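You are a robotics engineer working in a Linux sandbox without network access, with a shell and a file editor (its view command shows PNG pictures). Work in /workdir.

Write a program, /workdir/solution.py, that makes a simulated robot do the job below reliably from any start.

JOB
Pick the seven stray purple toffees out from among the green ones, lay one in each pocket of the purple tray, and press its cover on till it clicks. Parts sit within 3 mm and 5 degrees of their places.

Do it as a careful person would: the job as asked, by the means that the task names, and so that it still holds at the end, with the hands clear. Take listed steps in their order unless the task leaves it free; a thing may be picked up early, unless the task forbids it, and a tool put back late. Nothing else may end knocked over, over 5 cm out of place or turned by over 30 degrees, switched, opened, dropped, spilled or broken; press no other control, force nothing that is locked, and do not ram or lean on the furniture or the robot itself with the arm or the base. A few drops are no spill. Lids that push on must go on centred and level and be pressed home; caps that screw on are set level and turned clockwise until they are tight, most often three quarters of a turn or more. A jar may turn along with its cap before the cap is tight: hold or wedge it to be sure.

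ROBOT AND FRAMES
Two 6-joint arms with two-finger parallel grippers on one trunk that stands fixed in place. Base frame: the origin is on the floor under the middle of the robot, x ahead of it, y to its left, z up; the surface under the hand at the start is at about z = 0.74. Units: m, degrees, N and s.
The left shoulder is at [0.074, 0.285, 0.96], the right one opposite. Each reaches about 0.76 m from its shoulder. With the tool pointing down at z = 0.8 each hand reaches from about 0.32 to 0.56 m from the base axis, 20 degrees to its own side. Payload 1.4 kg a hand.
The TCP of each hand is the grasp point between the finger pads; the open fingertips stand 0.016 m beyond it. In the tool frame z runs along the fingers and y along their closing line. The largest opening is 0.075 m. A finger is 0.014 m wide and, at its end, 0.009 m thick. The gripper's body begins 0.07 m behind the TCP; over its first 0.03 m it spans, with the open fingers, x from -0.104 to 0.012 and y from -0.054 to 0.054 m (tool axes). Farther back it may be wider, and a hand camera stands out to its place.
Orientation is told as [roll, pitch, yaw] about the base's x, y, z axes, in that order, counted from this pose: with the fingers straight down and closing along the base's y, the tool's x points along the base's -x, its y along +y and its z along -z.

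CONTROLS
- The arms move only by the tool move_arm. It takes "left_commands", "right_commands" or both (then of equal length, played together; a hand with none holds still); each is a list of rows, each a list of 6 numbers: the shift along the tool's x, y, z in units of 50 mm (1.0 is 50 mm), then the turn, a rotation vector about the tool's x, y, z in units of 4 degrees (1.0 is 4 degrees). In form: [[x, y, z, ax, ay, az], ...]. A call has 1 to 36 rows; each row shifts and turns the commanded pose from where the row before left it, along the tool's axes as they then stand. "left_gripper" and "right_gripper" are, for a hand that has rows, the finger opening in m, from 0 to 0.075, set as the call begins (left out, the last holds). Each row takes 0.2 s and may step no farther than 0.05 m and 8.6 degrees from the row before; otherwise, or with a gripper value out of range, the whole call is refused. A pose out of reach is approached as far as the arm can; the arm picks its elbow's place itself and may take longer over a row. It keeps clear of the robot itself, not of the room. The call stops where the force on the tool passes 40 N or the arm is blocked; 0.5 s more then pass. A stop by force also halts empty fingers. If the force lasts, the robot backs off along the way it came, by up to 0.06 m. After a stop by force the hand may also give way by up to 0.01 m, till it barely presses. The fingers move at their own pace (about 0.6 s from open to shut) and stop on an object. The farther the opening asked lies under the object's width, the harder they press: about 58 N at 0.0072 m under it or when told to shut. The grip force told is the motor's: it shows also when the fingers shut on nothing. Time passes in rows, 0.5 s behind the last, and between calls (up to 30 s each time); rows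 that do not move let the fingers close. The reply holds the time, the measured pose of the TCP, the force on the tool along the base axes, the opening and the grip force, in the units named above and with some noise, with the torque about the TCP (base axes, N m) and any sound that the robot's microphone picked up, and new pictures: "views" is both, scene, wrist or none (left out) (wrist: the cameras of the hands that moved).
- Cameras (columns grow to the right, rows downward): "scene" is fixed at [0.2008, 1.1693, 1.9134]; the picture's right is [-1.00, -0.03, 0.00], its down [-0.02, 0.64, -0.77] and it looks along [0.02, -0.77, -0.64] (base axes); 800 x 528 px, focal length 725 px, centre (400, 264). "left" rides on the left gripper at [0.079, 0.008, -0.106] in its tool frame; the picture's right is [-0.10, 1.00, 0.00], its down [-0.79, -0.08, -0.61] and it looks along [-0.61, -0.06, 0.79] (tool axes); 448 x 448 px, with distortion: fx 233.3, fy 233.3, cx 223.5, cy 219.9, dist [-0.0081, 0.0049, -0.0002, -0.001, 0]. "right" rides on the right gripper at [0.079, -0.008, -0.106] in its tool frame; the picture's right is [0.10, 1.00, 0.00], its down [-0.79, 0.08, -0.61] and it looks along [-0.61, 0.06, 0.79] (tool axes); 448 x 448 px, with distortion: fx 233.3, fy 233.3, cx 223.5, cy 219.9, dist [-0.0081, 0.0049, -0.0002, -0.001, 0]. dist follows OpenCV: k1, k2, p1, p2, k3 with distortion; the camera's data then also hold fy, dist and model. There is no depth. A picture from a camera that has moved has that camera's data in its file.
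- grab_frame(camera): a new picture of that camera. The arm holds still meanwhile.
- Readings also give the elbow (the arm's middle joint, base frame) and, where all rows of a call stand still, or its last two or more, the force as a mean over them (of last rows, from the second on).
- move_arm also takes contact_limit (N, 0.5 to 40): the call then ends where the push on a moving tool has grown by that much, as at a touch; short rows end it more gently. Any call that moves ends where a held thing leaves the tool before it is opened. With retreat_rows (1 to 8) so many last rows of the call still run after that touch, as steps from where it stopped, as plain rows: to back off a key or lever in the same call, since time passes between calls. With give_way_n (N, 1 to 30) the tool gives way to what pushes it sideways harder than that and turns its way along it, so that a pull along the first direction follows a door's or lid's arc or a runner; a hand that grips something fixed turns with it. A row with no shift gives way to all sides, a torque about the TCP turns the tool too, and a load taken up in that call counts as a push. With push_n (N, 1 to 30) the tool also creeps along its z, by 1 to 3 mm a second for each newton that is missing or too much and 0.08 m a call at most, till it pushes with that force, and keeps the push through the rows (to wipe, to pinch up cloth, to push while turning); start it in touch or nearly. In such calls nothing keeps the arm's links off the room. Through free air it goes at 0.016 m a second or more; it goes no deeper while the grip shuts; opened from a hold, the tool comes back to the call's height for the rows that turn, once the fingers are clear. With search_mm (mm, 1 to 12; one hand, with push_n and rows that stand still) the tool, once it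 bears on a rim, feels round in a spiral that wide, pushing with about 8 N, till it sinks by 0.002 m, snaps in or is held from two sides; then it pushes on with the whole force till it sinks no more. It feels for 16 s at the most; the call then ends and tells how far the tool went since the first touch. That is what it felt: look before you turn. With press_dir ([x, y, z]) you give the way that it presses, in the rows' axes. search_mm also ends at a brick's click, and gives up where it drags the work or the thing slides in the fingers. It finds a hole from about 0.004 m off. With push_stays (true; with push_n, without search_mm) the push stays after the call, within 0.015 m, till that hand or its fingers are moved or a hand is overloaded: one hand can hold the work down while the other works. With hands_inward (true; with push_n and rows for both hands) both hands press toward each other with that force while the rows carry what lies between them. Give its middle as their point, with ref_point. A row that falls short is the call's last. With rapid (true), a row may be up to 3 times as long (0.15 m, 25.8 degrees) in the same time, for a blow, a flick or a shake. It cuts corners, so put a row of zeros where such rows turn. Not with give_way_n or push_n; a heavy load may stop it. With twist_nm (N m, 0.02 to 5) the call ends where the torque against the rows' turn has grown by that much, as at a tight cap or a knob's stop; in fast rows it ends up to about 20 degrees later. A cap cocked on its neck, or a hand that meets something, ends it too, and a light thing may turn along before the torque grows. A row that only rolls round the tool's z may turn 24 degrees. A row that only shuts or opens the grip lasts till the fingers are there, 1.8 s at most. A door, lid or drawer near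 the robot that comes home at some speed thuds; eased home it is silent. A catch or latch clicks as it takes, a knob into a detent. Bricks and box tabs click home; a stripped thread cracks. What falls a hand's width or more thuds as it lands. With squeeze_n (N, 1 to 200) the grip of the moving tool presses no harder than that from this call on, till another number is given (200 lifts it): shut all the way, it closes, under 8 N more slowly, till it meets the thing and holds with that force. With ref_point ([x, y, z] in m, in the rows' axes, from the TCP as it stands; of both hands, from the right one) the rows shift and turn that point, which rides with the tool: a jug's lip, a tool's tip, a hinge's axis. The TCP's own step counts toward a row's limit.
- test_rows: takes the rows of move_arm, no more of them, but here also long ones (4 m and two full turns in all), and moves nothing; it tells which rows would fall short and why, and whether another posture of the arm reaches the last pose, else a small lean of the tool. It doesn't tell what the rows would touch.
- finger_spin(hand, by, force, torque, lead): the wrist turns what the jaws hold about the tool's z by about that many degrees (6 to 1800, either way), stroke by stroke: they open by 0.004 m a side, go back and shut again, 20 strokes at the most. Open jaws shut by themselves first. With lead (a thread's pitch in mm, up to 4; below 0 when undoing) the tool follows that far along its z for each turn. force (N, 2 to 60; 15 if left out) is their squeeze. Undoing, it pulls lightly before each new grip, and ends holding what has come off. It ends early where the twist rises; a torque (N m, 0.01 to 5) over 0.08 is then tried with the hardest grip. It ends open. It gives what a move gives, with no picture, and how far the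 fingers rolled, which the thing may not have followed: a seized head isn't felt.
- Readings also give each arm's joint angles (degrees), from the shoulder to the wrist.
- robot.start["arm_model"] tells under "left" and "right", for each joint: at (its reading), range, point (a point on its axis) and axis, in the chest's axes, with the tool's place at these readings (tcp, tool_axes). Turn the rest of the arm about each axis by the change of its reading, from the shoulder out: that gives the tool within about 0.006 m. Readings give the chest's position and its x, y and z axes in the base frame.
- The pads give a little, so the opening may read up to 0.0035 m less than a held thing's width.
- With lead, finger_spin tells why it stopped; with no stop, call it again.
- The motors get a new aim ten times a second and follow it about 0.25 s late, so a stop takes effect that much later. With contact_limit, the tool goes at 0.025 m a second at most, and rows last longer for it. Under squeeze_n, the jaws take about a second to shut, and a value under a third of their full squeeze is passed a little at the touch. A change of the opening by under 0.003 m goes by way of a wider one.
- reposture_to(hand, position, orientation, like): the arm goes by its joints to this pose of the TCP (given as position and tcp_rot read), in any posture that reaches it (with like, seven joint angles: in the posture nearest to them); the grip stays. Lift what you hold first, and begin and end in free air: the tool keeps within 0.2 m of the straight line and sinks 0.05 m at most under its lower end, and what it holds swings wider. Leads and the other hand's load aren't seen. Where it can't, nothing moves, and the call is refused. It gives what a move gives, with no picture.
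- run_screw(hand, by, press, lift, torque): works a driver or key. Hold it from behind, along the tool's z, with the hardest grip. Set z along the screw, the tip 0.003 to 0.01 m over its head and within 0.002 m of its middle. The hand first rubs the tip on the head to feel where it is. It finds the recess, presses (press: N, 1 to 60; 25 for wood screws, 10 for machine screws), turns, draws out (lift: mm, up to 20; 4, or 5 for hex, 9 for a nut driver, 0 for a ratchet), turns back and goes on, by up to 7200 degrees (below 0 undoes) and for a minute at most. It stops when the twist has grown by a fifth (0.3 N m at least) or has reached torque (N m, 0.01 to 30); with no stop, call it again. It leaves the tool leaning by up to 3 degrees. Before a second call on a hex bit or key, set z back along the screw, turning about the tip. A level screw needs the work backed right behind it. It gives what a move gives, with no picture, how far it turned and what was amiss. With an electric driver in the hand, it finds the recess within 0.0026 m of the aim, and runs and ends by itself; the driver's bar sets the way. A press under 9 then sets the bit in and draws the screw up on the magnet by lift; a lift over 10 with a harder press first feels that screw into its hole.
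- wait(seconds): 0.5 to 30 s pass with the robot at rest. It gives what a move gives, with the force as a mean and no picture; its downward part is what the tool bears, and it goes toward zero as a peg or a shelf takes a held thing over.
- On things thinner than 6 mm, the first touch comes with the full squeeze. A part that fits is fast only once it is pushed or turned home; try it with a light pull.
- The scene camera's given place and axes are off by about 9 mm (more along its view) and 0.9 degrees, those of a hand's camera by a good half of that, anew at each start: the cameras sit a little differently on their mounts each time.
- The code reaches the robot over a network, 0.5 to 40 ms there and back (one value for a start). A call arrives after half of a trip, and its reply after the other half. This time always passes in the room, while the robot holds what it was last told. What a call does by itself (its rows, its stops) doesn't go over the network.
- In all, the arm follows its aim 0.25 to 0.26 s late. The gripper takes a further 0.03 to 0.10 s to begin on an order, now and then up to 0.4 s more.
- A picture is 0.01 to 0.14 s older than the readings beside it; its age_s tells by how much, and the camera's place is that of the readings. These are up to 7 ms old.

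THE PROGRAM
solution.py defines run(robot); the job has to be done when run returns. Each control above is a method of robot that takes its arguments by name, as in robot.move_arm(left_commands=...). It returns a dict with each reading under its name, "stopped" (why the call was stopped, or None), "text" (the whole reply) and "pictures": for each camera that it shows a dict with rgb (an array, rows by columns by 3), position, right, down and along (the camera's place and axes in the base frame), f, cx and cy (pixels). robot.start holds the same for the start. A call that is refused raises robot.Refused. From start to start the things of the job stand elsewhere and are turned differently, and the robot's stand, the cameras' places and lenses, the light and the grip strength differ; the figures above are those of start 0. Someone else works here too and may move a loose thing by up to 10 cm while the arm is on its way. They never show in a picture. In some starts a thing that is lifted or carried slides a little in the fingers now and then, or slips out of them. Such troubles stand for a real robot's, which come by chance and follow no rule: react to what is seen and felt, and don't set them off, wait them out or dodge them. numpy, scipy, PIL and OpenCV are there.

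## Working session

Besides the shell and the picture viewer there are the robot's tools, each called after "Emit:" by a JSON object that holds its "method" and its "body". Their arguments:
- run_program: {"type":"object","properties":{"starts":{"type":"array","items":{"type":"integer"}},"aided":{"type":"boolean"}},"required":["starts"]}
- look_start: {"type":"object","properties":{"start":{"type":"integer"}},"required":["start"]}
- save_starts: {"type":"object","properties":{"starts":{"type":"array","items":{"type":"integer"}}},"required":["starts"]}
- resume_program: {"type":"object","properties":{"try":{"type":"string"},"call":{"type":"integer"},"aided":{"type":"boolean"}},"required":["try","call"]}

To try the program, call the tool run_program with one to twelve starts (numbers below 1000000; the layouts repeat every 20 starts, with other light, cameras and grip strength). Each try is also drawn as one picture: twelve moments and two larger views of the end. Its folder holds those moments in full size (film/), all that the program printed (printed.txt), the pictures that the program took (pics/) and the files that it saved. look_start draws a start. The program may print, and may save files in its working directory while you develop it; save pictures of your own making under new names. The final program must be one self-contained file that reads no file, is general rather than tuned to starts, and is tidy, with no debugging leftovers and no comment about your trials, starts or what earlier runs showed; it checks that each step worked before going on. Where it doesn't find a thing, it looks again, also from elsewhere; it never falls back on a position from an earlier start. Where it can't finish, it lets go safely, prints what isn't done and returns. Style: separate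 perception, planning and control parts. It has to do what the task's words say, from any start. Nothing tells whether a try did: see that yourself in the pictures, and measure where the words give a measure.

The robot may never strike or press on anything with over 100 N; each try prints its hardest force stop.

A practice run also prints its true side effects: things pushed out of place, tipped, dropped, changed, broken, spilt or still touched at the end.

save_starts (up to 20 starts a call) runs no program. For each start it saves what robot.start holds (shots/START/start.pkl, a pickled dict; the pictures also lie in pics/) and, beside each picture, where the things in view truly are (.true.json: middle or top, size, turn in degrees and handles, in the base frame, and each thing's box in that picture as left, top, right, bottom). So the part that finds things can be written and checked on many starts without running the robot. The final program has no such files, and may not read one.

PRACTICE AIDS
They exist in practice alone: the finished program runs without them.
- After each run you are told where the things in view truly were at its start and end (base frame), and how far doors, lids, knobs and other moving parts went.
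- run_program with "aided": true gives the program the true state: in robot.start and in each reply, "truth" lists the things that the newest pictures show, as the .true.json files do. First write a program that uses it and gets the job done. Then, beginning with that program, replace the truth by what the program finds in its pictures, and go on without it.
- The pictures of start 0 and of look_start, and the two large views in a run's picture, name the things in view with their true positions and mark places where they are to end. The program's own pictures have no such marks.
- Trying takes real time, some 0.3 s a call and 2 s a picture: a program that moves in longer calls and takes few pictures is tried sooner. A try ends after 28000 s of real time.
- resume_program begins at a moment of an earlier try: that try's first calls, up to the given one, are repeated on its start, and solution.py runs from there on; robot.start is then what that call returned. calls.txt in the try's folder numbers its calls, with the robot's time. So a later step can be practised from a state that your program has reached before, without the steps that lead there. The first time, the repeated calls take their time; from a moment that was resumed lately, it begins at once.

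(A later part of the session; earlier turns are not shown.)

```bash
cd /workdir; cat dev/p2.py
```

```text
# ------------------------------------------------------------------ planning

LIFT = 64 * MM              # takes a toffee from the bin's floor over its rim
COVER_LIFT = 56 * MM        # takes the cover over the bin's rim
TIP_ABOVE_BASE = 3.5 * MM   # how far the fingertips stay above a toffee's underside
CAMERA_TO_BASE = 99 * MM    # how near a hand's camera may come to the axis of its arm's base
LEAST_ELBOW = 38 * DEG      # a straighter arm swings, and misjudges forces
RELEASE_OPENING, PINCH_OPENING, SLIDING_OPENING = 37 * MM, 35.5 * MM, 12 * MM
HOOK_SLACK = 11 * MM        # how far short of an edge the fingers come down to draw it
LONGEST_TRAY_DRAW, LONGEST_BIN_DRAW = 32 * MM, 37 * MM      # how far they may be drawn out from under the plate

# The tool's pose in the thing's frame as it grips, and as it comes down, which is tilted next to a wall.
Grip = namedtuple("Grip", "tool entry opening cost")
Move = namedtuple("Move", "cost thing grip place")
Draw = namedtuple("Draw", "tool shift")


class Kinematics:
    """The arm's joints as the robot describes them."""

    def __init__(self, start, side):
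        model = start["arm_model"][side]
        self.used = [i for i, axis in enumerate(model["axis"]) if np.any(axis)]
        chest = pose(np.array(start["chest axes"]).T, start["chest position"])
        self.at = np.array(model["at"])[self.used] * DEG
        self.limits = np.array(model["range"])[self.used] * DEG + (3 * DEG, -3 * DEG)
        self.limits[2, 0] = max(self.limits[2, 0], LEAST_ELBOW)
        self.points = transform(chest, np.array(model["point"])[self.used])
        axes = np.array(model["axis"])[self.used] @ chest[:3, :3].T
        self.axes = axes / np.linalg.norm(axes, axis=1)[:, None]
        self.tool = chest @ pose(orthonormal(np.array(model["tool_axes"]).T), model["tcp"])

    def bearing(self, pos):
        return np.arctan2(pos[1] - self.points[0, 1], pos[0] - self.points[0, 0])

    def distance(self, pos):
        return np.linalg.norm(pos[:2] - self.points[0, :2])

    def forward(self, joints):
        frame, points, axes = np.eye(4), [], []
        for turn, point, axis in zip(rotation(self.axes * (joints - self.at)[:, None]), self.points, self.axes):
            points.append(transform(frame, point))
            axes.append(frame[:3, :3] @ axis)
            frame = frame @ pose(turn, point - turn @ point)
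        frame = frame @ self.tool
        return frame, np.vstack([np.cross(axes, frame[:3, 3] - points).T, np.transpose(axes)])

    def solve(self, goal):
        """Joint angles that reach the goal with some room to spare, or None."""
        bearing = self.bearing(goal[:3, 3])
        roll = wrap(bearing - yaw_of(goal @ pose(FINGERS_DOWN)))
        if abs(roll) > np.abs(self.limits[5]).max() + 15 * DEG:
            return None
        joints = np.array([bearing * np.sign(self.axes[0, 2]), 0.6, 1.7, 0.9, np.pi / 2,
                           roll * np.sign(self.axes[5] @ self.tool[:3, 2])])
        weight = np.array([1, 1, 1, 0.2, 0.2, 0.2])
        for _ in range(14):
            joints = np.clip(joints, *self.limits.T)
            frame, jac = self.forward(joints)
            error, jac = weight * gap(frame, goal), jac * weight[:, None]
            if np.linalg.norm(error) < 2e-5:
                return joints
            step = np.linalg.solve(jac.T @ jac + 1e-5 * np.eye(6), jac.T @ error)
            joints = joints + step * min(1, 0.5 / np.abs(step).max())
        return None


def body_points(tool, opening):
    """The outer corners of the gripper and its camera."""
    jaw = opening / 2 / MM
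    corners = ((7, jaw + 18, 0), (12, max(jaw + 26, 35), -70), (-60, max(jaw + 26, 45), -70), (-104, 36, -70),
               (29, 10, -90), (88, 15, -100), (95, 15, -112), (101, 15, -124))
    return transform(tool, np.array([(x, side * y, z) for side in (-1, 1) for x, y, z in corners]) * MM)


def clears_plate(tool, opening):
    """Whether the hand keeps clear of the robot's own plate, with some room for steering."""
    corners = body_points(tool, opening)
    return not np.any((corners[:, 0] < PLATE_X + 7 * MM) & (corners[:, 2] < PLATE_Z + 4 * MM))


def grip_on(heading, lean, tip_height, along=0.0):
    """The tool's pose in a thing's frame, along being towards the side away from the camera.

    tip_height is how far the fingers' lowest corner stays above the thing's origin.
    """
    drop = FINGER_REACH * np.cos(lean) + FINGER_HALF_WIDTH * abs(np.sin(lean))
    offset = along - 10 * MM * np.sin(lean)
    return tool_pose((offset * np.cos(heading), offset * np.sin(heading), tip_height + drop), heading, lean)


FINGER_EDGES = np.array([(x, y, z) for first, last, thickness, z in FINGER_STEPS
                         for x in np.linspace(first, last, (last - first) // 7 + 1) for y in (0, thickness)]) * MM


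def finger_points(tool, opening):
    """Points on the fingers' lower edges."""
    one = FINGER_EDGES + (0, opening / 2, 0)
    return transform(tool, np.vstack([one, one * (1, -1, 1)]))


def entries(heading, lean, along):
    """One grip on a toffee with all the ways to come down to it: narrower, or tilted sideways about the lower fingertip."""
    tool = grip_on(heading * DEG, lean * DEG, TIP_ABOVE_BASE - TOFFEE_HALF[2], along * MM)
    cost = 0.2 * abs(lean + 8) + 0.3 * max(lean - 8, 0) + 0.6 * max(lean - 16, 0) + 0.15 * abs(along)
    grips = []
    for tilt, (opening, tightness) in product((0, 5, -5, 9, -9, 14, -14), ((42, 0), (38, 2), (35.5, 5))):
        pivot = pose(pos=(0, np.sign(tilt) * opening / 2 * MM, FINGER_REACH))
        entry = tool @ pivot @ pose(rotation([tilt * DEG, 0, 0])) @ inverse(pivot)
        lowest = finger_points(entry, opening * MM)[:, 2].min() + TOFFEE_HALF[2]
        entry = shifted(entry, z=max(2 * MM - lowest, 0)) if tilt else tool
        grips.append(Grip(tool, entry, opening * MM, cost + tightness + 0.35 * abs(tilt) + (tilt != 0)))
    return grips


GRIPS = [entries(*choice) for choice in product((90, -90), (-10, -5, -15, 0, 8, 16, 24), (0, -5, 5, -10, 10, -15, 15))]
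GRIP_FINGERS = np.array([[finger_points(grip.entry, grip.opening) for grip in row] for row in GRIPS])
GRIP_COSTS = np.array([[grip.cost for grip in row] for row in GRIPS])


def ranked_grips(toffee, surroundings, wanted_room=5 * MM):
    """Grips whose fingers fit between walls and neighbours, best first. A neighbour gives way to a light touch."""
    fingers = transform(toffee, GRIP_FINGERS)
    wall, neighbour = surroundings.from_walls(fingers), surroundings.from_toffees(fingers) + 2 * MM
    costs = GRIP_COSTS + (2 * np.maximum(wanted_room - wall, 0) + 1.5 * np.maximum(wanted_room - neighbour, 0)) / MM
    costs[np.minimum(wall, neighbour) < 0.5 * MM] = np.inf
    grips = [row[cost.argmin()]._replace(cost=cost.min()) for row, cost in zip(GRIPS, costs) if cost.min() < np.inf]
    return sorted((grip for grip in grips if surroundings.clears_stand(body_points(toffee @ grip.entry, grip.opening))),
                  key=lambda grip: grip.cost)


def can_take(hand, toffee, grip):
    return hand.can_work_at(toffee @ grip.entry, grip.opening) and (
        grip.entry is grip.tool or hand.can_work_at(toffee @ grip.tool, 35 * MM))


def can_grip(hand, toffee):
    """Whether the hand could grip the toffee if it lay alone."""
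    return any(can_take(hand, toffee, row[0]) for row in GRIPS)


def ranked_places(hand, tool, places):
    """The places (cost, pose), turned either way, best first. It costs more to have the camera near the plate or facing it."""
    def awkward(goal):
        return 0.6 * max(8 * MM - hand.past_plate(goal), 0) / MM + abs(yaw_of(goal @ pose(FINGERS_DOWN))) / (90 * DEG)

    ways = [(cost + awkward(way @ tool), way) for cost, place in places for way in both_ways(place)]
    return sorted(ways, key=lambda pair: pair[0])


def plan_move(hand, toffee, grips, places, has_room=lambda tool: True):
    """The cheapest way to take the toffee to one of the places, which are given as (cost, pose); or None."""
    best, least = None, np.inf
    for grip in sorted(grips, key=lambda grip: grip.cost):
        ways = ranked_places(hand, grip.tool, places) if grip.cost < least else []
        if ways and grip.cost + ways[0][0] < least and can_take(hand, toffee, grip):
            for cost, way in ways:
                if grip.cost + cost < least and has_room(way @ grip.tool) and hand.can_work_at(way @ grip.tool, RELEASE_OPENING):
                    best, least = Move(grip.cost + cost, toffee, grip, way), grip.cost + cost
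    return best


def best_place(hand, tool, places, opening):
    """The cheapest of the places that the hand can take its load to, or None."""
    for _, way in ranked_places(hand, tool, places):
        if hand.reaches(way @ tool, opening) and hand.past_plate(way @ tool) > -10 * MM:
            return way
    return None


TOFFEE_FOOT = with_z(np.vstack([rectangle_points(TOFFEE_HALF[:2], 6 * MM, 1 * MM)[0], [(0, 0), (0, 0.015), (0, -0.015)]]))


LAYING_ROOM = np.vstack([TOFFEE_FOOT, with_z(rectangle_points(np.array([30, 14]) * MM, 7 * MM, 0)[0])])    # with the fingers


def clear_places(surroundings, taker, takers_bin, pockets):
    """Places in the bin, in its frame, from which the taker can bring a toffee to a pocket; as (cost, pose)."""
    spots = np.array(list(product(range(-110, 111, 5), range(-85, 91, 5), (0,)))) * MM
    scored = []
    for yaw in np.arange(0, 180, 15) * DEG:
        place = flat_pose(0, 0, LYING_Z - TABLE_Z, yaw)
        rooms = surroundings.room(transform(surroundings.bin, transform(place, LAYING_ROOM) + spots[:, None]))
        for spot, room in zip(spots[rooms > 0], rooms[rooms > 0]):
            scored.append((min(room, 12 * MM) - 0.03 * taker.arm.distance(transform(takers_bin, spot)), shifted(place, *spot)))
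    tried, places = [], []
    for _, place in sorted(scored, key=lambda pair: -pair[0]):
        if len(tried) < 14 and all(apart(place, other) > 25 * MM or abs(wrap(yaw_of(place) - yaw_of(other), np.pi)) > 40 * DEG
                                   for other in tried):
            tried.append(place)
            grips = ranked_grips(surroundings.bin @ place, surroundings, 8 * MM)
            moves = [plan_move(taker, shifted(takers_bin @ place, x, y), grips, pockets) for x, y in ((-0.008, 0), (0.008, 0.008))]
            if None not in moves:
                cramped = 8 * MM - surroundings.room(transform(surroundings.bin @ place, LAYING_ROOM))
                places.append((max(move.cost for move in moves) + max(cramped / MM, 0), place))
    return places


def roomiest_place_near(place, surroundings):
    shifts = np.array(list(product(range(-16, 17, 2), range(-16, 17, 2), (0,)))) * MM
    rooms = np.minimum(surroundings.room(transform(place, LAYING_ROOM) + shifts[:, None]), 10 * MM)
    best = np.argmax(rooms - 0.15 * np.linalg.norm(shifts, axis=1))
    dbg('roomiest', shifts[best] / MM, rooms[best] / MM, rooms[len(rooms) // 2] / MM)
    return shifted(place, *shifts[best]) if rooms[best] > 0 else place


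def presses_on(hand, toffee):
    """The poses in which the hand can set its fingertips on the toffee's back."""
    presses = [toffee @ grip_on(heading * DEG, lean * DEG, TOFFEE_HALF[2])
               for lean, heading in product((-10, 0, 10, 20), (0, 180, 90, -90))]
    return [press for press in presses if hand.reaches(press, SLIDING_OPENING) and hand.reaches(shifted(press, z=LIFT), SLIDING_OPENING)]


def grip_cost(toffee, surroundings, grippers, most=np.inf):
    """The cost of the best grip that one of the grippers can take on the toffee, but no more than most."""
    for grip in ranked_grips(toffee, surroundings, 7 * MM):
        if grip.cost < most and any(can_take(gripper, shifted(toffee, x=-4 * MM), grip) for gripper in grippers):
            return grip.cost
    return most


def plan_slide(hand, surroundings, grippers, most):
    """A press on a toffee and a shift to where one of the grippers can take it, for less than most; or None."""
    def has_room(press):
        return (surroundings.from_walls(finger_points(press, SLIDING_OPENING)) > 1 * MM
                and surroundings.clears_stand(body_points(press, SLIDING_OPENING)))

    toffee, shifts = surroundings.toffee, []
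    foot = transform(toffee, TOFFEE_FOOT)
    for shift in np.array(list(product(range(-42, 43, 7), range(-42, 43, 7), (0,)))) * MM:
        swept = foot + shift * np.array([0.33, 0.66, 1])[:, None, None]
        pushed = -surroundings.from_toffees(swept).min()
        if pushed < 8 * MM and surroundings.from_walls(swept[-1]) > 2 * MM and np.linalg.norm(shift) > 9 * MM:
            shifts.append((0.15 * np.linalg.norm(shift) / MM + max(pushed / MM + 2, 0), *shift[:2]))
    presses = [press for press in presses_on(hand, toffee)
               if has_room(press) and surroundings.from_toffees(finger_points(press, SLIDING_OPENING)) > -1.5 * MM]
    best = None
    for cost, x, y in sorted(shifts)[:40]:
        ends = (press for press in presses if has_room(shifted(press, x, y)) and hand.reaches(shifted(press, x, y), SLIDING_OPENING))
        press = next(ends, None) if cost < most else None
        if press is not None:
            total = cost + grip_cost(shifted(toffee, x, y), surroundings, grippers, most)
            if total < most:
                best, most = Draw(press, np.array([x, y])), total
    return best


def clearance(frame, half, other, others_half):
    """The distance between two rectangles on the table."""
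    border, others_border = (with_z(rectangle_points(size, 5 * MM, 0)[0]) for size in (half, others_half))
    return min(beyond(other, others_half, transform(frame, border)).min(), beyond(frame, half, transform(other, others_border)).min())


def free_run(frame, half, direction, wanted, cover):
    """How much of the wanted way a thing can be drawn before it meets the cover."""
    return next((way for way in np.arange(0, wanted, MM)
                 if clearance(shifted(frame, *direction * way), half, cover, COVER_HALF[:2]) < 5 * MM), wanted)


def plan_tray_draw(hand, tray, pockets, cover, wanted):
    """The shut fingers in the middle one of these pockets, and the shift with which they draw the tray forward."""
    pocket = min(pockets, key=lambda pocket: abs(pocket[1, 3] - tray[1, 3]) - 0.3 * pocket[0, 3])
    pocket = max(both_ways(pocket), key=lambda way: way[0, 1])
    forward = pocket[:2, 1]
    way = free_run(tray, TRAY_HALF, forward, wanted, cover)
    for lean in (0, -5, -10):
        tool = pocket @ grip_on(90 * DEG, lean * DEG, 3 * MM - TOFFEE_HALF[2], POCKET_HALF[1] - FINGER_HALF_WIDTH - HOOK_SLACK)
        if way > 4 * MM and hand.can_work_at(tool, 0):
            return Draw(tool, forward * way)
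    return None


def plan_bin_draw(hand, bin_pose, cover, wanted):
    """The shut fingers inside the bin's far wall, and the shift with which they draw it forward."""
    forward = bin_pose[:2, 1]
    way = free_run(bin_pose, BIN_HALF, forward, wanted, cover)
    for x, lean, heading in product((0, 0.03, -0.03), (0, 10, 20), (0, 180)):
        spot = bin_pose @ pose(pos=(x, BIN_HALF[1] - BIN_WALL - FINGER_STEPS[1][2] * MM - HOOK_SLACK, 0))
        tool = spot @ grip_on(heading * DEG, lean * DEG, 28 * MM, -10 * MM)
        if way > 4 * MM and hand.can_work_at(tool, 0, 40 * MM) and hand.reaches(shifted(tool, *forward * (way + 2 * HOOK_SLACK)), 0):
            return Draw(tool, forward * way)
    return None


def plan_pinch(hand, toffee):
    """The tool's pose in a seated toffee's frame with the fingertips beside it, just over the deck; or None."""
    over_deck = DECK_H - POCKET_FLOOR_H - TOFFEE_HALF[2] + 1 * MM
    for lean, along in ((-5, 0), (-10, 0), (0, 0), (-15, 0), (-15, 6), (8, 0), (-15, 12)):
        for heading in (90, -90):
            tool = grip_on(heading * DEG, lean * DEG, over_deck, along * MM)
            if hand.can_work_at(toffee @ tool, PINCH_OPENING, 30 * MM) and hand.past_plate(toffee @ tool) > 3 * MM:
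                return tool
    return None


def viewpoint(hand, target, distance, turns=(0, 25, 50, -25, 75, -50), leans=(0, 10, 20, 30), rise=0.4):
    """A pose that shows the target clear of the fingers and of the plate, or None.

    turns are from the arm's own direction, in degrees like the leans; rise is the
    tangent of the angle by which the target lies above the picture's middle.
    """
    ray = np.array([0, -rise, 1]) / np.hypot(rise, 1)
    bearing = hand.arm.bearing(target)
    for turn, lean, farther in product(turns, leans, (0, 0.015, 0.03)):
        tool = tool_pose((0, 0, 0), bearing + np.sign(bearing) * turn * DEG, lean * DEG)
        tool[:3, 3] = target - transform(tool @ hand.eye.mount, ray * (distance + farther))
        camera = (tool @ hand.eye.mount)[:3, 3]
        past_plate = camera[0] + (target[0] - 0.035 - camera[0]) * (camera[2] - PLATE_Z) / (camera[2] - target[2])
        if past_plate > PLATE_X and tool[2, 3] > target[2] + 0.074 and hand.reaches(tool, 42 * MM):
            return tool
    return None


def cover_grips(hand, cover, leans, headings, lift, spare):
    """The grips on the handle, across it or over its ends, that the arm can take with so much reach to spare."""
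    outward = rotation([0, 0, hand.arm.bearing(cover[:3, 3])]) @ (spare, 0, 0)
    for lean, heading in product(leans, headings):
        tool, opening = grip_on(heading * DEG, lean * DEG, 2 * COVER_HALF[2] + 4 * MM), (36 if heading % 180 else 72) * MM
        if hand.can_work_at(shifted(cover @ tool, *outward), opening, lift):
            yield Grip(tool, tool, opening, 0)


def plan_cover_grip(hand, cover, tray):
    """A grip across the handle with which the cover can be put on the tray, or None."""
    home = [(0, shifted(tray, z=COVER_HOME_H))]
    grips = (grip for spare in (20 * MM, 4 * MM) for grip in cover_grips(hand, cover, (-8, 0, 6, 12, 18, 24), (90, -90), COVER_LIFT, spare))
    return next((grip for grip in grips if best_place(hand, grip.tool, home, grip.opening) is not None), None)


def plan_cover_relay(hand, cover, tray, bin_pose):
    """A short move of the cover over the bare table to where there is a grip for putting it on, or None."""
    def has_room(place):
        return all(clearance(moved(cover, gap(cover, place) * share), COVER_HALF[:2], *other) > room
                   for other in ((tray, TRAY_HALF), (bin_pose, BIN_HALF)) for share, room in ((0.33, 0), (0.66, 3 * MM), (1, 10 * MM)))

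    grips = [grip for spare in (15 * MM, 0, -20 * MM) for headings in ((90, -90), (0, 180))
             for grip in cover_grips(hand, cover, (0, 10, 20, 28, 36, 44), headings, 30 * MM, spare)]
    outward = rotation([0, 0, hand.arm.bearing(cover[:3, 3])])
    ways = product((0, -30, -60, -90, -120, -150), (0, 30, -30, 60, -60), (0, 25, -25, 50, -50, 75, -75))
    for out, aside, turn in sorted(ways, key=np.linalg.norm) if grips else ():
        place = moved(cover, np.r_[outward @ (out * MM, aside * MM, 0), 0, 0, turn * DEG])
        if has_room(place) and all(plan_cover_grip(hand, shifted(place, *outward[:, 0] * off), tray) for off in (15 * MM, -10 * MM)):
            for grip in grips:
                if hand.can_work_at(place @ grip.tool, grip.opening, 30 * MM):
                    return Move(0, cover, grip, place)
    return None


# ------------------------------------------------------------------- control

STILL = [0.0] * 6


class Setback(Exception):
    """A step didn't work; the job is taken up again from a new look."""


@dataclass
class Load:
    """What a hand carries."""

    tool: np.ndarray        # the tool's pose in the thing's frame
    taken_at: np.ndarray    # the tool's pose as it was read when it gripped
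    first_print: np.ndarray = None      # a toffee's print as it looked then


def steps_to(start, end, step):
    """Evenly spaced poses on the straight way from start, which is left out, to end."""
    way = gap(start, end)
    count = int(max(np.linalg.norm(way[:3]) / step, np.linalg.norm(way[3:]) / (8 * DEG))) + 1
    return [moved(start, way * (i + 1) / count) for i in range(count)]


class Hand:
    """Moves one arm, in poses as its eye believes them to be."""

    def __init__(self, robot, side):
        self.robot, self.side = robot, side
        self.arm = Kinematics(robot.start, side)
        self.reply = robot.start
        self.command = self.reading()
        self.eye = Eye(inverse(self.reading()) @ View(robot.start["pictures"][side]).pose)
        self.interrupted = False
        self.sounds = []
        self.load = None

    def read(self, name):
        return self.reply[self.side + "_" + name]

    def reading(self):
        turn = Rotation.from_euler("xyz", self.read("tcp_rot"), degrees=True).as_matrix()
        return pose(turn @ FINGERS_DOWN, self.read("position"))

    def pose(self):
        return self.as_believed(self.reading())

    def holds(self):
        return self.read("width") > 8 * MM and self.read("grasp_force") > 4

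    def as_believed(self, reading):
        return moved(reading, self.eye.offset(self.arm.bearing(reading[:3, 3])))

    def as_read(self, goal):
        return moved(goal, -self.eye.offset(self.arm.bearing(goal[:3, 3])))

    def reaches(self, goal, opening):
        command = self.as_read(goal)
        return clears_plate(command, opening) and not self.off_the_base(command).any() and self.arm.solve(command) is not None

    def off_the_base(self, command):
        """The level shift that keeps the camera clear of the arm's own base."""
        out = (command @ self.eye.mount)[:2, 3] - self.arm.points[0, :2]
        return out * max(CAMERA_TO_BASE / np.linalg.norm(out) - 1, 0)

    def past_plate(self, goal):
        """How far the camera would stand out beyond the plate's edge; behind it, the plate hides the work."""
        return (goal @ self.eye.mount)[0, 3] - PLATE_X

    def can_work_at(self, goal, opening, lift=LIFT):
        return self.past_plate(goal) > -3 * MM and self.reaches(goal, opening) and self.reaches(shifted(goal, z=lift), opening)

    def send(self, path, rest, **options):
        """Command the poses, then so many rows of rest. After a stop, the command is where the hand is."""
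        steps = [inverse(before) @ after for before, after in zip([self.command] + path, path)]
        rows = [np.r_[step[:3, 3] / 0.05, rotvec(step[:3, :3]) / (4 * DEG)].tolist() for step in steps]
        try:
            self.reply = self.robot.move_arm(**{self.side + "_commands": rows + [STILL] * rest}, **options)
        except self.robot.Refused as refusal:
            raise Setback(f"a move was refused: {refusal}") from refusal
        self.sounds.append(str(self.reply.get("heard", "")))
        if self.reply["stopped"] or any("out of reach" in key for key in self.reply):
            self.command, self.interrupted = self.reading(), True
        elif path:
            self.command = path[-1]

    def play(self, path, opening=None, rest=0, look=True, **options):
        """Run through the commanded poses, wait for the soft arm to stop swinging, then take a picture."""
        if opening is not None:
            options[self.side + "_gripper"] = float(np.clip(opening, 0, FULL_OPENING))
        self.interrupted = False
        self.send(path, rest, **options)
        for _ in range(5):
            before = self.reading()
            self.send([], 1, views="wrist" if look else "none")
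            if np.linalg.norm(gap(before, self.reading())[:3]) < 0.7 * MM:
                break
        if look:
            reading = self.reading()
            self.eye.take(self.reply["pictures"][self.side], reading, self.arm.bearing(reading[:3, 3]))

    def straight(self, command, step=0.035, **options):
        self.follow(steps_to(self.command, command, step), **options)

    def follow(self, path, **options):
        while len(path) > 30:
            self.play(path[:30], **dict(options, look=False))
            if self.interrupted:
                return self.play([], **dict(options, rest=1))
            path = path[30:]
        self.play(path, **options)

    def go(self, goal, **options):
        self.straight(self.as_read(goal), **options)

    def nudge(self, six, **options):
        """Move the command by so much, which also works off the joints' friction."""
        self.straight(moved(self.command, np.asarray(six, float)), **options)

    def rise(self, height, **options):
        self.straight(pose(self.command[:3, :3], self.command[:3, 3] * (1, 1, 0)
                           + (0, 0, self.reading()[2, 3] + height)), step=0.02, **options)

    def draw(self, shift, extra=0.0):
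        """Move so far on the level against a friction that holds the soft arm back, then ease off."""
        at_ease = gap(self.reading(), self.command)
        goal = shifted(self.reading(), *shift * (1 + extra / np.linalg.norm(shift)))
        for attempt in range(10):
            rest, strain = gap(self.reading(), goal), gap(moved(self.reading(), at_ease), self.command)
            dbg('draw', rest / ([MM] * 3 + [DEG] * 3), strain[:3] / MM)
            if rest[:2] @ shift < 3.5 * MM * np.linalg.norm(shift) or np.linalg.norm(strain[:3]) > 50 * MM:
                break
            self.nudge(rest * (1 if attempt == 0 else 0.6), step=0.005, look=False)
        self.straight(moved(self.reading(), at_ease), step=0.005, look=False)

    def grip(self, opening, rest=3, **options):
        self.play([], opening=opening, rest=rest, **options)

    def swing(self, goal, **options):
        """Go by the joints, which keeps clear of their limits, and never dip below the ends."""
        command = self.as_read(goal)
        first = np.array(self.read("joint angles"))[self.arm.used] * DEG
        last = self.arm.solve(command)
        if last is None:
            return self.straight(command, **options)
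        lowest = min(self.command[2, 3], command[2, 3])
        fine = [self.arm.forward(first + (last - first) * share)[0] for share in np.linspace(0, 1, 21)]
        ways = np.array([gap(a, b) for a, b in zip(fine, fine[1:])])
        count = int(20 * max(np.linalg.norm(ways[:, :3], axis=1).max() / 0.033,
                             np.linalg.norm(ways[:, 3:], axis=1).max() / (7 * DEG))) + 1
        path = [self.arm.forward(first + (last - first) * i / count)[0] for i in range(1, count)]
        path = [shifted(frame, *1.3 * self.off_the_base(frame), max(lowest - frame[2, 3], 0)) for frame in path] + [command]
        self.follow([frame for start, end in zip([self.command] + path, path) for frame in steps_to(start, end, 0.045)], **options)

    def steer(self, aim, good_enough, tries=7):
        """Nudge towards the pose that aim() reads from the newest picture; True once it is there."""
        trailing = gap(self.reading(), self.command)[:3]
        for attempt in range(tries + 1):
            goal = aim()
            error = gap(self.pose(), goal)
            dbg('steer', error / ([MM] * 3 + [DEG] * 3))
            if good_enough(inverse(goal) @ self.pose()):
                return True
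            held_back = np.linalg.norm(gap(self.reading(), self.command)[:3] - trailing) > 12 * MM
            if attempt == tries or held_back or (attempt > 1 and self.interrupted):
                return False
            self.nudge(error * (1 if np.linalg.norm(error[:3]) > 4 * MM else 0.8), step=0.008)
```

```bash
cd /workdir; sed -n 1,360p dev/p3.py
```

```text
def within(x, y, z, turn):
    """A test for steer: the tool is no farther off than this along and about its own axes."""
    return lambda off: (np.abs(off[:3, 3]) < (x, y, z)).all() and np.linalg.norm(rotvec(off[:3, :3])) < turn


def check(condition, what):
    if not condition:
        raise Setback(what)


def need(found, what):
    check(found is not None, what)
    return found


class Job:
    """The steps of the job, each checked before the next."""

    LEFT_ENTRY = tool_pose((0.32, 0.15, 0.95), -30 * DEG, 10 * DEG)
    PARKED = {"left": tool_pose((0.28, 0.40, 0.98), 0), "right": tool_pose((0.32, -0.38, 0.95), 0)}
    TRAY_LOOKOUTS = [(0.28, -0.33), (0.31, -0.52), (0.3, -0.15), (0.45, -0.35), (0.33, 0.0), (0.45, -0.55)]
    LOOKOUTS = list(product((0.27, 0.42), (-0.55, -0.4, -0.25, -0.1, 0.05, 0.17)))
    COVER_LOOKOUTS = [(0.52, -0.3), (0.5, -0.5), (0.62, -0.33), (0.4, -0.3), (0.52, -0.12), (0.58, -0.55), (0.3, -0.35),
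                      (0.35, -0.55), (0.35, 0.0)]

    def __init__(self, robot):
        self.left, self.right = Hand(robot, "left"), Hand(robot, "right")
        self.active = self.left
        self.tray = None
        self.empty = set()      # the numbers of the pockets that were seen to be empty
        self.seated = {}        # the poses of the toffees in the pockets, in the tray's frame, by their numbers
        self.wrapper = Wrapper()
        self.bins = {}          # the bin's pose as each hand saw it last
        self.tray_drawn, self.bin_drawn = 0.0, False
        self.loose = []         # the other purple toffees; their poses, like the next ones, are in the bin's frame
        self.tried = []         # a toffee's pose for each turn that it has had
        self.failed = []        # the poses of the tool in which grips failed

    # The hands

    def work_with(self, hand):
        """Get the other hand out of the way and this one ready."""
        if hand is not self.active:
            if self.active is self.left and self.left.pose()[2, 3] < 0.93:
                self.left.swing(self.LEFT_ENTRY, look=False)
            self.active.swing(self.PARKED[self.active.side], look=False)
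            self.active = hand
            if hand is self.left:
                hand.swing(self.LEFT_ENTRY, look=False)
        if not hand.eye.calibrated:
            self.calibrate(hand)
        return hand

    def calibrate(self, hand):
        """Find the fingertips against the bare table until two pictures agree."""
        inwards = 1 if hand is self.right else -1
        mounts = []
        for y, yaw, lean in ((0.2, 0, 20), (0.25, 10, 25), (0.15, 20, 20), (0.3, -15, 15), (0.1, 25, 25), (0.2, 35, 30),
                             (0.35, 0, 10), (0.3, -30, 20)):
            hand.swing(tool_pose((0.44, -inwards * y, 0.94), inwards * yaw * DEG, lean * DEG), opening=FULL_OPENING)
            mount = find_fingertips(hand.eye.view, hand.eye.mount, hand.read("width"))
            dbg('mount', None if mount is None else mount[:3, 3] / MM)
            if mount is None:
                continue
            for earlier in mounts:
                if np.linalg.norm(gap(earlier, mount)[:3]) < 1.2 * MM:
                    hand.eye.mount, hand.eye.calibrated = moved(earlier, gap(earlier, mount) / 2), True
                    return
            mounts.append(mount)
        raise Setback(f"the {hand.side} fingertips don't show clearly")

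    def check_hold(self, hand):
        """Make sure that the load is still there, and note how it sits in the fingers now."""
        check(hand.holds(), "the load slipped out")
        if hand.past_plate(hand.pose()) > -5 * MM:
            load, guess = hand.load, hand.pose() @ inverse(hand.load.tool)
            thing = follow_held_cover(hand.eye, guess) if load.first_print is None else follow_held_toffee(hand.eye, guess, load.first_print)
            load.tool = inverse(need(thing, "the load has shifted")) @ hand.pose()

    def release(self, hand):
        hand.grip(hand.read("width") + 6.5 * MM, look=False)
        hand.load = None
        hand.rise(LIFT, look=False)

    def set_down(self, hand, tool):
        """Lower the load from above this pose of the tool until it lies, and let go."""
        hand.go(shifted(tool, z=20 * MM), look=False)
        hand.nudge(gap(hand.pose(), shifted(tool, z=-1 * MM)), step=0.008, look=False)
        self.release(hand)

    def recover(self):
        """Put back what is held, and get the hand up out of the way."""
        hand = self.active
        if hand.holds() and hand.load is not None:
            taken_at = hand.as_believed(hand.load.taken_at)
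            if apart(hand.pose(), taken_at) > 12 * MM:
                hand.rise(max(taken_at[2, 3] + LIFT - hand.pose()[2, 3], 0), look=False)
                hand.swing(shifted(taken_at, z=COVER_LIFT if hand.load.first_print is None else LIFT), look=False)
            self.set_down(hand, taken_at)
        elif hand.holds():
            self.release(hand)
        hand.load = None
        if hand.pose()[2, 3] < 0.82:
            hand.rise(0.835 - hand.pose()[2, 3], look=False)

    # Looking

    def look_at(self, hand, target, distance, **options):
        """Take a picture of the target; False if there is no pose for it."""
        tool = viewpoint(self.work_with(hand), np.asarray(target), distance, **options)
        if tool is not None:
            hand.swing(tool, opening=None if hand.load else 4 * MM)
        return tool is not None

    def locate_tray(self):
        last_seen = [] if self.tray is None else [self.tray[:2, 3]]
        for x, y in last_seen + self.TRAY_LOOKOUTS:
            if self.look_at(self.right, (x, y, TABLE_Z), 0.3, leans=(-15, -5, 5, 15, 25)):
                tray = find_tray(self.right.eye, (x, y), 0.2)
                if tray is not None:
                    self.tray = tray
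                    return
        raise Setback("the tray is not to be seen")

    def follow_tray(self):
        """Bring the tray's pose up to date by the newest picture, which may be a close one."""
        self.tray = need(follow_tray(self.right.eye, self.tray, close=True), "the tray has moved")

    def follow_seated(self, number):
        """Bring a seated toffee's pose up to date by the newest picture; False if it doesn't show."""
        toffee = follow_seated_toffee(self.right.eye, self.wrapper, self.tray @ self.seated.get(number, SEATS[number]))
        if toffee is not None:
            self.seated[number] = inverse(self.tray) @ toffee
            dbg('OFFSET', number, self.off_centre(number) / [MM, MM, DEG])
        return toffee is not None

    def judge_pocket(self, number):
        """Note what the newest picture shows in the pocket; False if that is unclear."""
        if is_bare(self.right.eye, self.tray @ SEATS[number]):
            self.empty.add(number)
            self.seated.pop(number, None)
            return True
        self.empty.discard(number)
        return self.follow_seated(number)

    def is_seated(self, toffee):
        return any(apart(self.right.eye.seen_at_height(toffee, other[2, 3]), other) < 12 * MM
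                   and abs(wrap(yaw_of(toffee) - yaw_of(other), np.pi)) < 20 * DEG
                   for other in (self.tray @ seated for seated in self.seated.values()))

    def inspect_tray(self):
        """Look into every pocket, from elsewhere too if one is unclear. Returns the toffees that lie loose on the tray."""
        if self.tray is None:
            self.locate_tray()
        unclear = list(range(len(SEATS)))
        for attempt, leans in enumerate(((-15, -10, -5, 0, 10), (-20, -15, -5, 5), (-5, 5, 15), (10, 20, 0))):
            target = self.tray @ SEATS[unclear[attempt % len(unclear)]] if len(unclear) < len(SEATS) else self.tray
            check(self.look_at(self.right, target[:3, 3], 0.245, leans=leans, rise=0.4), "the tray is out of reach")
            tray = follow_tray(self.right.eye, self.tray)
            if tray is None:
                self.locate_tray()
                continue
            self.tray = tray
            unclear = [number for number in unclear if not self.judge_pocket(number)]
            dbg('POCKETS', sorted(self.empty), sorted(self.seated), unclear)
            if not unclear:
                break
        self.seated = {number: toffee for number, toffee in self.seated.items() if number not in unclear}
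        return [toffee for toffee in find_toffees(self.right.eye, self.wrapper, self.tray[:3, 3], 0.13, TABLE_Z + DECK_H + 4 * MM)
                if not self.is_seated(toffee)]

    def pockets(self):
        """The empty pockets as (cost, pose). Those nearest the plate come first, since fewer grips suit them."""
        poses = sorted((self.tray @ SEATS[number] for number in self.empty), key=lambda pocket: pocket[0, 3])
        return [(80 * (pocket[0, 3] - poses[0][0, 3]), pocket) for pocket in poses]

    def note_toffees(self, found):
        for toffee in found:
            toffee = inverse(self.bins[self.right]) @ toffee
            self.loose = [other for other in self.loose if apart(other, toffee) > 25 * MM] + [toffee]

    def locate_bin(self):
        """Search for the bin, beginning where it was last seen or else beside the tray."""
        likely = self.bins.get(self.right, shifted(self.tray, 0.06, 0.32))[:2, 3]
        for x, y in [likely - (0, 0.04)] + sorted(self.LOOKOUTS, key=lambda spot: np.linalg.norm(spot - likely))[:8]:
            if self.look_at(self.right, (x, y, LYING_Z), 0.3, rise=0.25):
                found = find_bin(self.right.eye, flat_pose(x, y + 0.04, TABLE_Z, -90 * DEG), 0.15, 40 * DEG, three_walls_show)
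                if found is not None:
                    self.bins[self.right] = found
                    return
        raise Setback("the bin is not to be seen")

    def bin_for(self, hand):
        return self.bins.get(hand, self.bins[self.right])

    def follow_bin(self, hand, reach=50 * MM):
        """Bring the bin's pose up to date by the hand's newest picture; False if too little of it shows."""
        found = find_bin(hand.eye, self.bin_for(hand), reach, 8 * DEG)
        if found is not None:
            self.bins[hand] = found
        return found is not None

    def survey(self, on_tray):
        """Look into the bin, then farther round, until as many loose toffees are known as there are pockets to fill."""
        def look_over(centre, reach):
            self.note_toffees(toffee for toffee in find_toffees(self.right.eye, self.wrapper, centre, reach)
                              if beyond(self.tray, TRAY_HALF, toffee[:3, 3]) > 0)

        self.locate_bin()
        self.loose = []
        self.note_toffees(on_tray)
        middle = self.bins[self.right][:3, 3]
        in_bin = [transform(self.bins[self.right], (x, y, 0))[:2] for x, y in ((-0.07, 0), (0.08, 0.04), (0.08, -0.05))]
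        between = (middle[:2] + self.tray[:2, 3]) / 2
        look_over(middle, 0.25)
        for x, y in in_bin + sorted(self.LOOKOUTS, key=lambda spot: np.linalg.norm(spot - between)):
            if len(self.loose) + len(self.seated) >= len(SEATS):
                break
            if self.look_at(self.right, (x, y, LYING_Z), 0.28, rise=0.33):
                look_over(np.array([x, y]), 0.22)
        check(self.loose, "no more purple toffees are to be seen")

    def examine(self, hand, toffee):
        """A close look at a loose toffee and the room round it."""
        check(self.look_at(hand, (self.bin_for(hand) @ toffee)[:3, 3], 0.2, rise=0.36), "a toffee is out of reach")
        if beyond(np.eye(4), BIN_HALF, toffee[:3, 3]) < 0.06:
            self.follow_bin(hand)
        toffee = self.bin_for(hand) @ toffee
        found = find_toffees(hand.eye, self.wrapper, toffee[:3, 3], 45 * MM, toffee[2, 3])
        check(found, "a toffee is gone")
        toffee = flattened(min(found, key=lambda other: apart(other, toffee)))
        self.wrapper.learn(hand.eye, toffee)
        return Surroundings(hand.eye, self.bin_for(hand), self.tray, toffee[:3, 3], 0.11, toffee)

    def plan(self, hand, toffee, places, most, **options):
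        """Examine the toffee and plan its move, shunning the grips that failed; None if it costs too much."""
        seen = self.examine(hand, toffee)
        failed = [seen.bin @ tool for tool in self.failed if apart(tool, toffee) < 40 * MM]
        grips = [grip._replace(cost=grip.cost + 5 * sum(np.linalg.norm(gap(seen.toffee @ grip.entry, tool)[3:]) < 7 * DEG for tool in failed))
                 for grip in ranked_grips(seen.toffee, seen, (5 + 2 * len(failed)) * MM)]
        move = plan_move(hand, seen.toffee, grips, places, **options)
        dbg('plan', hand.side, len(grips), most, None if move is None else f"cost {move.cost:.1f} grip {move.grip.cost:.1f} w {move.grip.opening} lean {np.arcsin(-move.grip.tool[2, 0]) / DEG:.0f} tilt {rotvec(move.grip.tool[:3, :3].T @ move.grip.entry[:3, :3])[0] / DEG:.0f} wall {seen.from_walls(finger_points(seen.toffee @ move.grip.entry, move.grip.opening)) / MM:.1f} nb {seen.from_toffees(finger_points(seen.toffee @ move.grip.entry, move.grip.opening)) / MM:.1f}")
        return None if move is None or move.cost > most + 4 * len(failed) else move

    # Making room under the plate

    def draw_tray(self, draw):
        hand, hook = self.right, inverse(self.tray) @ draw.tool

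        def aim(height):
            self.follow_tray()
            return shifted(self.tray @ hook, z=height)

        hand.swing(shifted(draw.tool, z=50 * MM), opening=2 * MM)
        hand.go(aim(15 * MM), step=0.015)
        check(hand.steer(lambda: aim(0), within(4 * MM, 4 * MM, 1.5 * MM, 3 * DEG)), "the fingers don't get into a pocket")
        hand.draw(draw.shift, HOOK_SLACK)
        hand.rise(LIFT, look=False)
        self.tray = shifted(self.tray, *draw.shift)

    def draw_tray_out(self):
        """While empty pockets lie so near the plate that the camera can't see into them, draw the tray forward."""
        for _ in range(3):
            before, pockets = self.tray, [pocket for _, pocket in self.pockets()]
            room = pockets[0][0, 3] - PLATE_X if pockets else np.inf
            wanted = max(min(70 * MM - room, LONGEST_TRAY_DRAW - self.tray_drawn), 46 * MM - room)
            draw = room < 57 * MM and wanted > 6 * MM and plan_tray_draw(self.right, before, pockets, self.locate_cover(), wanted)
            dbg('tray draw', room / MM, draw and draw.shift / MM)
            if not draw:
                return
            self.draw_tray(draw)
            self.inspect_tray()
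            self.tray_drawn += apart(before, self.tray)

    def draw_bin_out(self):
        """If toffees lie so near the plate that no hand can grip them, draw the bin forward."""
        toffees = [self.bins[self.right] @ toffee for toffee in self.loose if beyond(np.eye(4), BIN_HALF, toffee[:3, 3]) < 0]
        hidden = [toffee[0, 3] for toffee in toffees if toffee[0, 3] < PLATE_X + 65 * MM
                  and not any(can_grip(hand, shifted(toffee, x=-4 * MM)) for hand in (self.right, self.left))]
        if self.bin_drawn or not hidden:
            return
        cover, wanted = self.locate_cover(), min(PLATE_X + 70 * MM - min(hidden), LONGEST_BIN_DRAW)
        for hand in (self.right, self.left):
            if plan_bin_draw(hand, self.bin_for(hand), cover, wanted) is not None:
                self.look_into_bin(hand)
                draw = need(plan_bin_draw(hand, self.bins[hand], cover, wanted), "the bin has moved")
                dbg('bin draw', hand.side, draw.shift / MM)
                hand.swing(shifted(draw.tool, z=50 * MM), opening=2 * MM, look=False)
                hand.go(shifted(draw.tool, z=10 * MM), step=0.01, look=False)
                hand.nudge(gap(hand.pose(), draw.tool), step=0.005, look=False)
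                self.bin_drawn = True
                hand.draw(draw.shift, HOOK_SLACK)
                hand.rise(50 * MM, look=False)
                self.bins = {hand: shifted(seen, *draw.shift) for hand, seen in self.bins.items()}
                return

    def look_into_bin(self, hand):
        """What the hand sees in the whole bin."""
        middle = transform(self.bin_for(hand), (0.02, 0, LYING_Z - TABLE_Z))
        check(self.look_at(hand, middle, 0.27, rise=0.42) and self.follow_bin(hand, 90 * MM), "the bin has moved")
        return Surroundings(hand.eye, self.bins[hand], self.tray, middle, 0.17)

    # Toffees

    def pick(self, hand, move):
        """Take the toffee and lift it."""
        def aim(tool, height):
            nonlocal toffee
            toffee = flattened(need(follow_toffee(hand.eye, self.wrapper, toffee), "a toffee is gone"))
            return shifted(toffee @ tool, z=height)

        def reach_down(tool):
            if not hand.steer(lambda: aim(tool, 0), within(4 * MM, 2 * slack, 2 * MM, 4 * DEG), tries=3):
                check(gap(toffee @ tool, hand.pose())[2] < 3.5 * MM, "the fingers met something")

        toffee, grip = move.thing, move.grip
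        self.failed.append(inverse(self.bin_for(hand)) @ toffee @ grip.entry)
        slack = (grip.opening - 2 * TOFFEE_HALF[0]) / 4
        lined_up = within(3 * MM, min(slack, 1.8 * MM), 3 * MM, 2.5 * DEG)
        hand.swing(shifted(toffee @ grip.entry, z=LIFT), opening=grip.opening)
        hand.go(aim(grip.entry, 25 * MM), step=0.015)
        check(hand.steer(lambda: aim(grip.entry, 19 * MM), lined_up), "the hand won't settle")
        hand.steer(lambda: aim(grip.entry, 9 * MM), lined_up, tries=3)
        reach_down(grip.entry)
        if grip.entry is not grip.tool:
            halfway = moved(grip.entry, gap(grip.entry, grip.tool) / 2)
            hand.steer(lambda: aim(halfway, 0), lined_up, tries=2)
            hand.grip(34.5 * MM, rest=1, look=False)
            hand.nudge(gap(hand.pose(), toffee @ grip.tool), step=0.004)
            reach_down(grip.tool)
        hand.grip(0, rest=6, squeeze_n=20)
        check(hand.holds() and abs(hand.read("width") - 2 * TOFFEE_HALF[0]) < 3.5 * MM, "the grip missed")
        toffee = need(follow_toffee(hand.eye, self.wrapper, toffee), "the grip missed")
        hand.load = Load(inverse(toffee) @ hand.pose(), hand.reading(), wrapper_print(hand.eye, toffee))
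        self.wrapper.learn(hand.eye, toffee)
        dbg('grip', hand.load.tool[:3, 3] / MM, 'planned', grip.tool[:3, 3] / MM)
        hand.rise(LIFT + 4 * MM)
        self.check_hold(hand)
        toffee = measure_held_toffee(hand.eye, hand.pose() @ inverse(hand.load.tool))
        hand.load.tool, hand.load.first_print = inverse(toffee) @ hand.pose(), wrapper_print(hand.eye, toffee)

    def note_success(self):
        """The last grip has got its toffee to where it was to go."""
        spot = self.failed.pop()
        self.tried = [other for other in self.tried if apart(other, spot) > 40 * MM]

    def aim_at_tray(self, place, height):
        """The right hand's pose that has its load this high above a place on the tray, by the newest picture."""
        self.check_hold(self.right)
        self.follow_tray()
        return shifted(self.tray @ place @ self.right.load.tool, z=height)

    def misfit(self, place, points):
        """How far these points of the right hand's load are from where they belong on the tray."""
        return transform(inverse(self.tray @ place) @ self.right.pose() @ inverse(self.right.load.tool), points) - points

    def deliver(self, step):
        """Do a step that takes the load to the tray; while the load is still held, look for the tray and try again."""
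```

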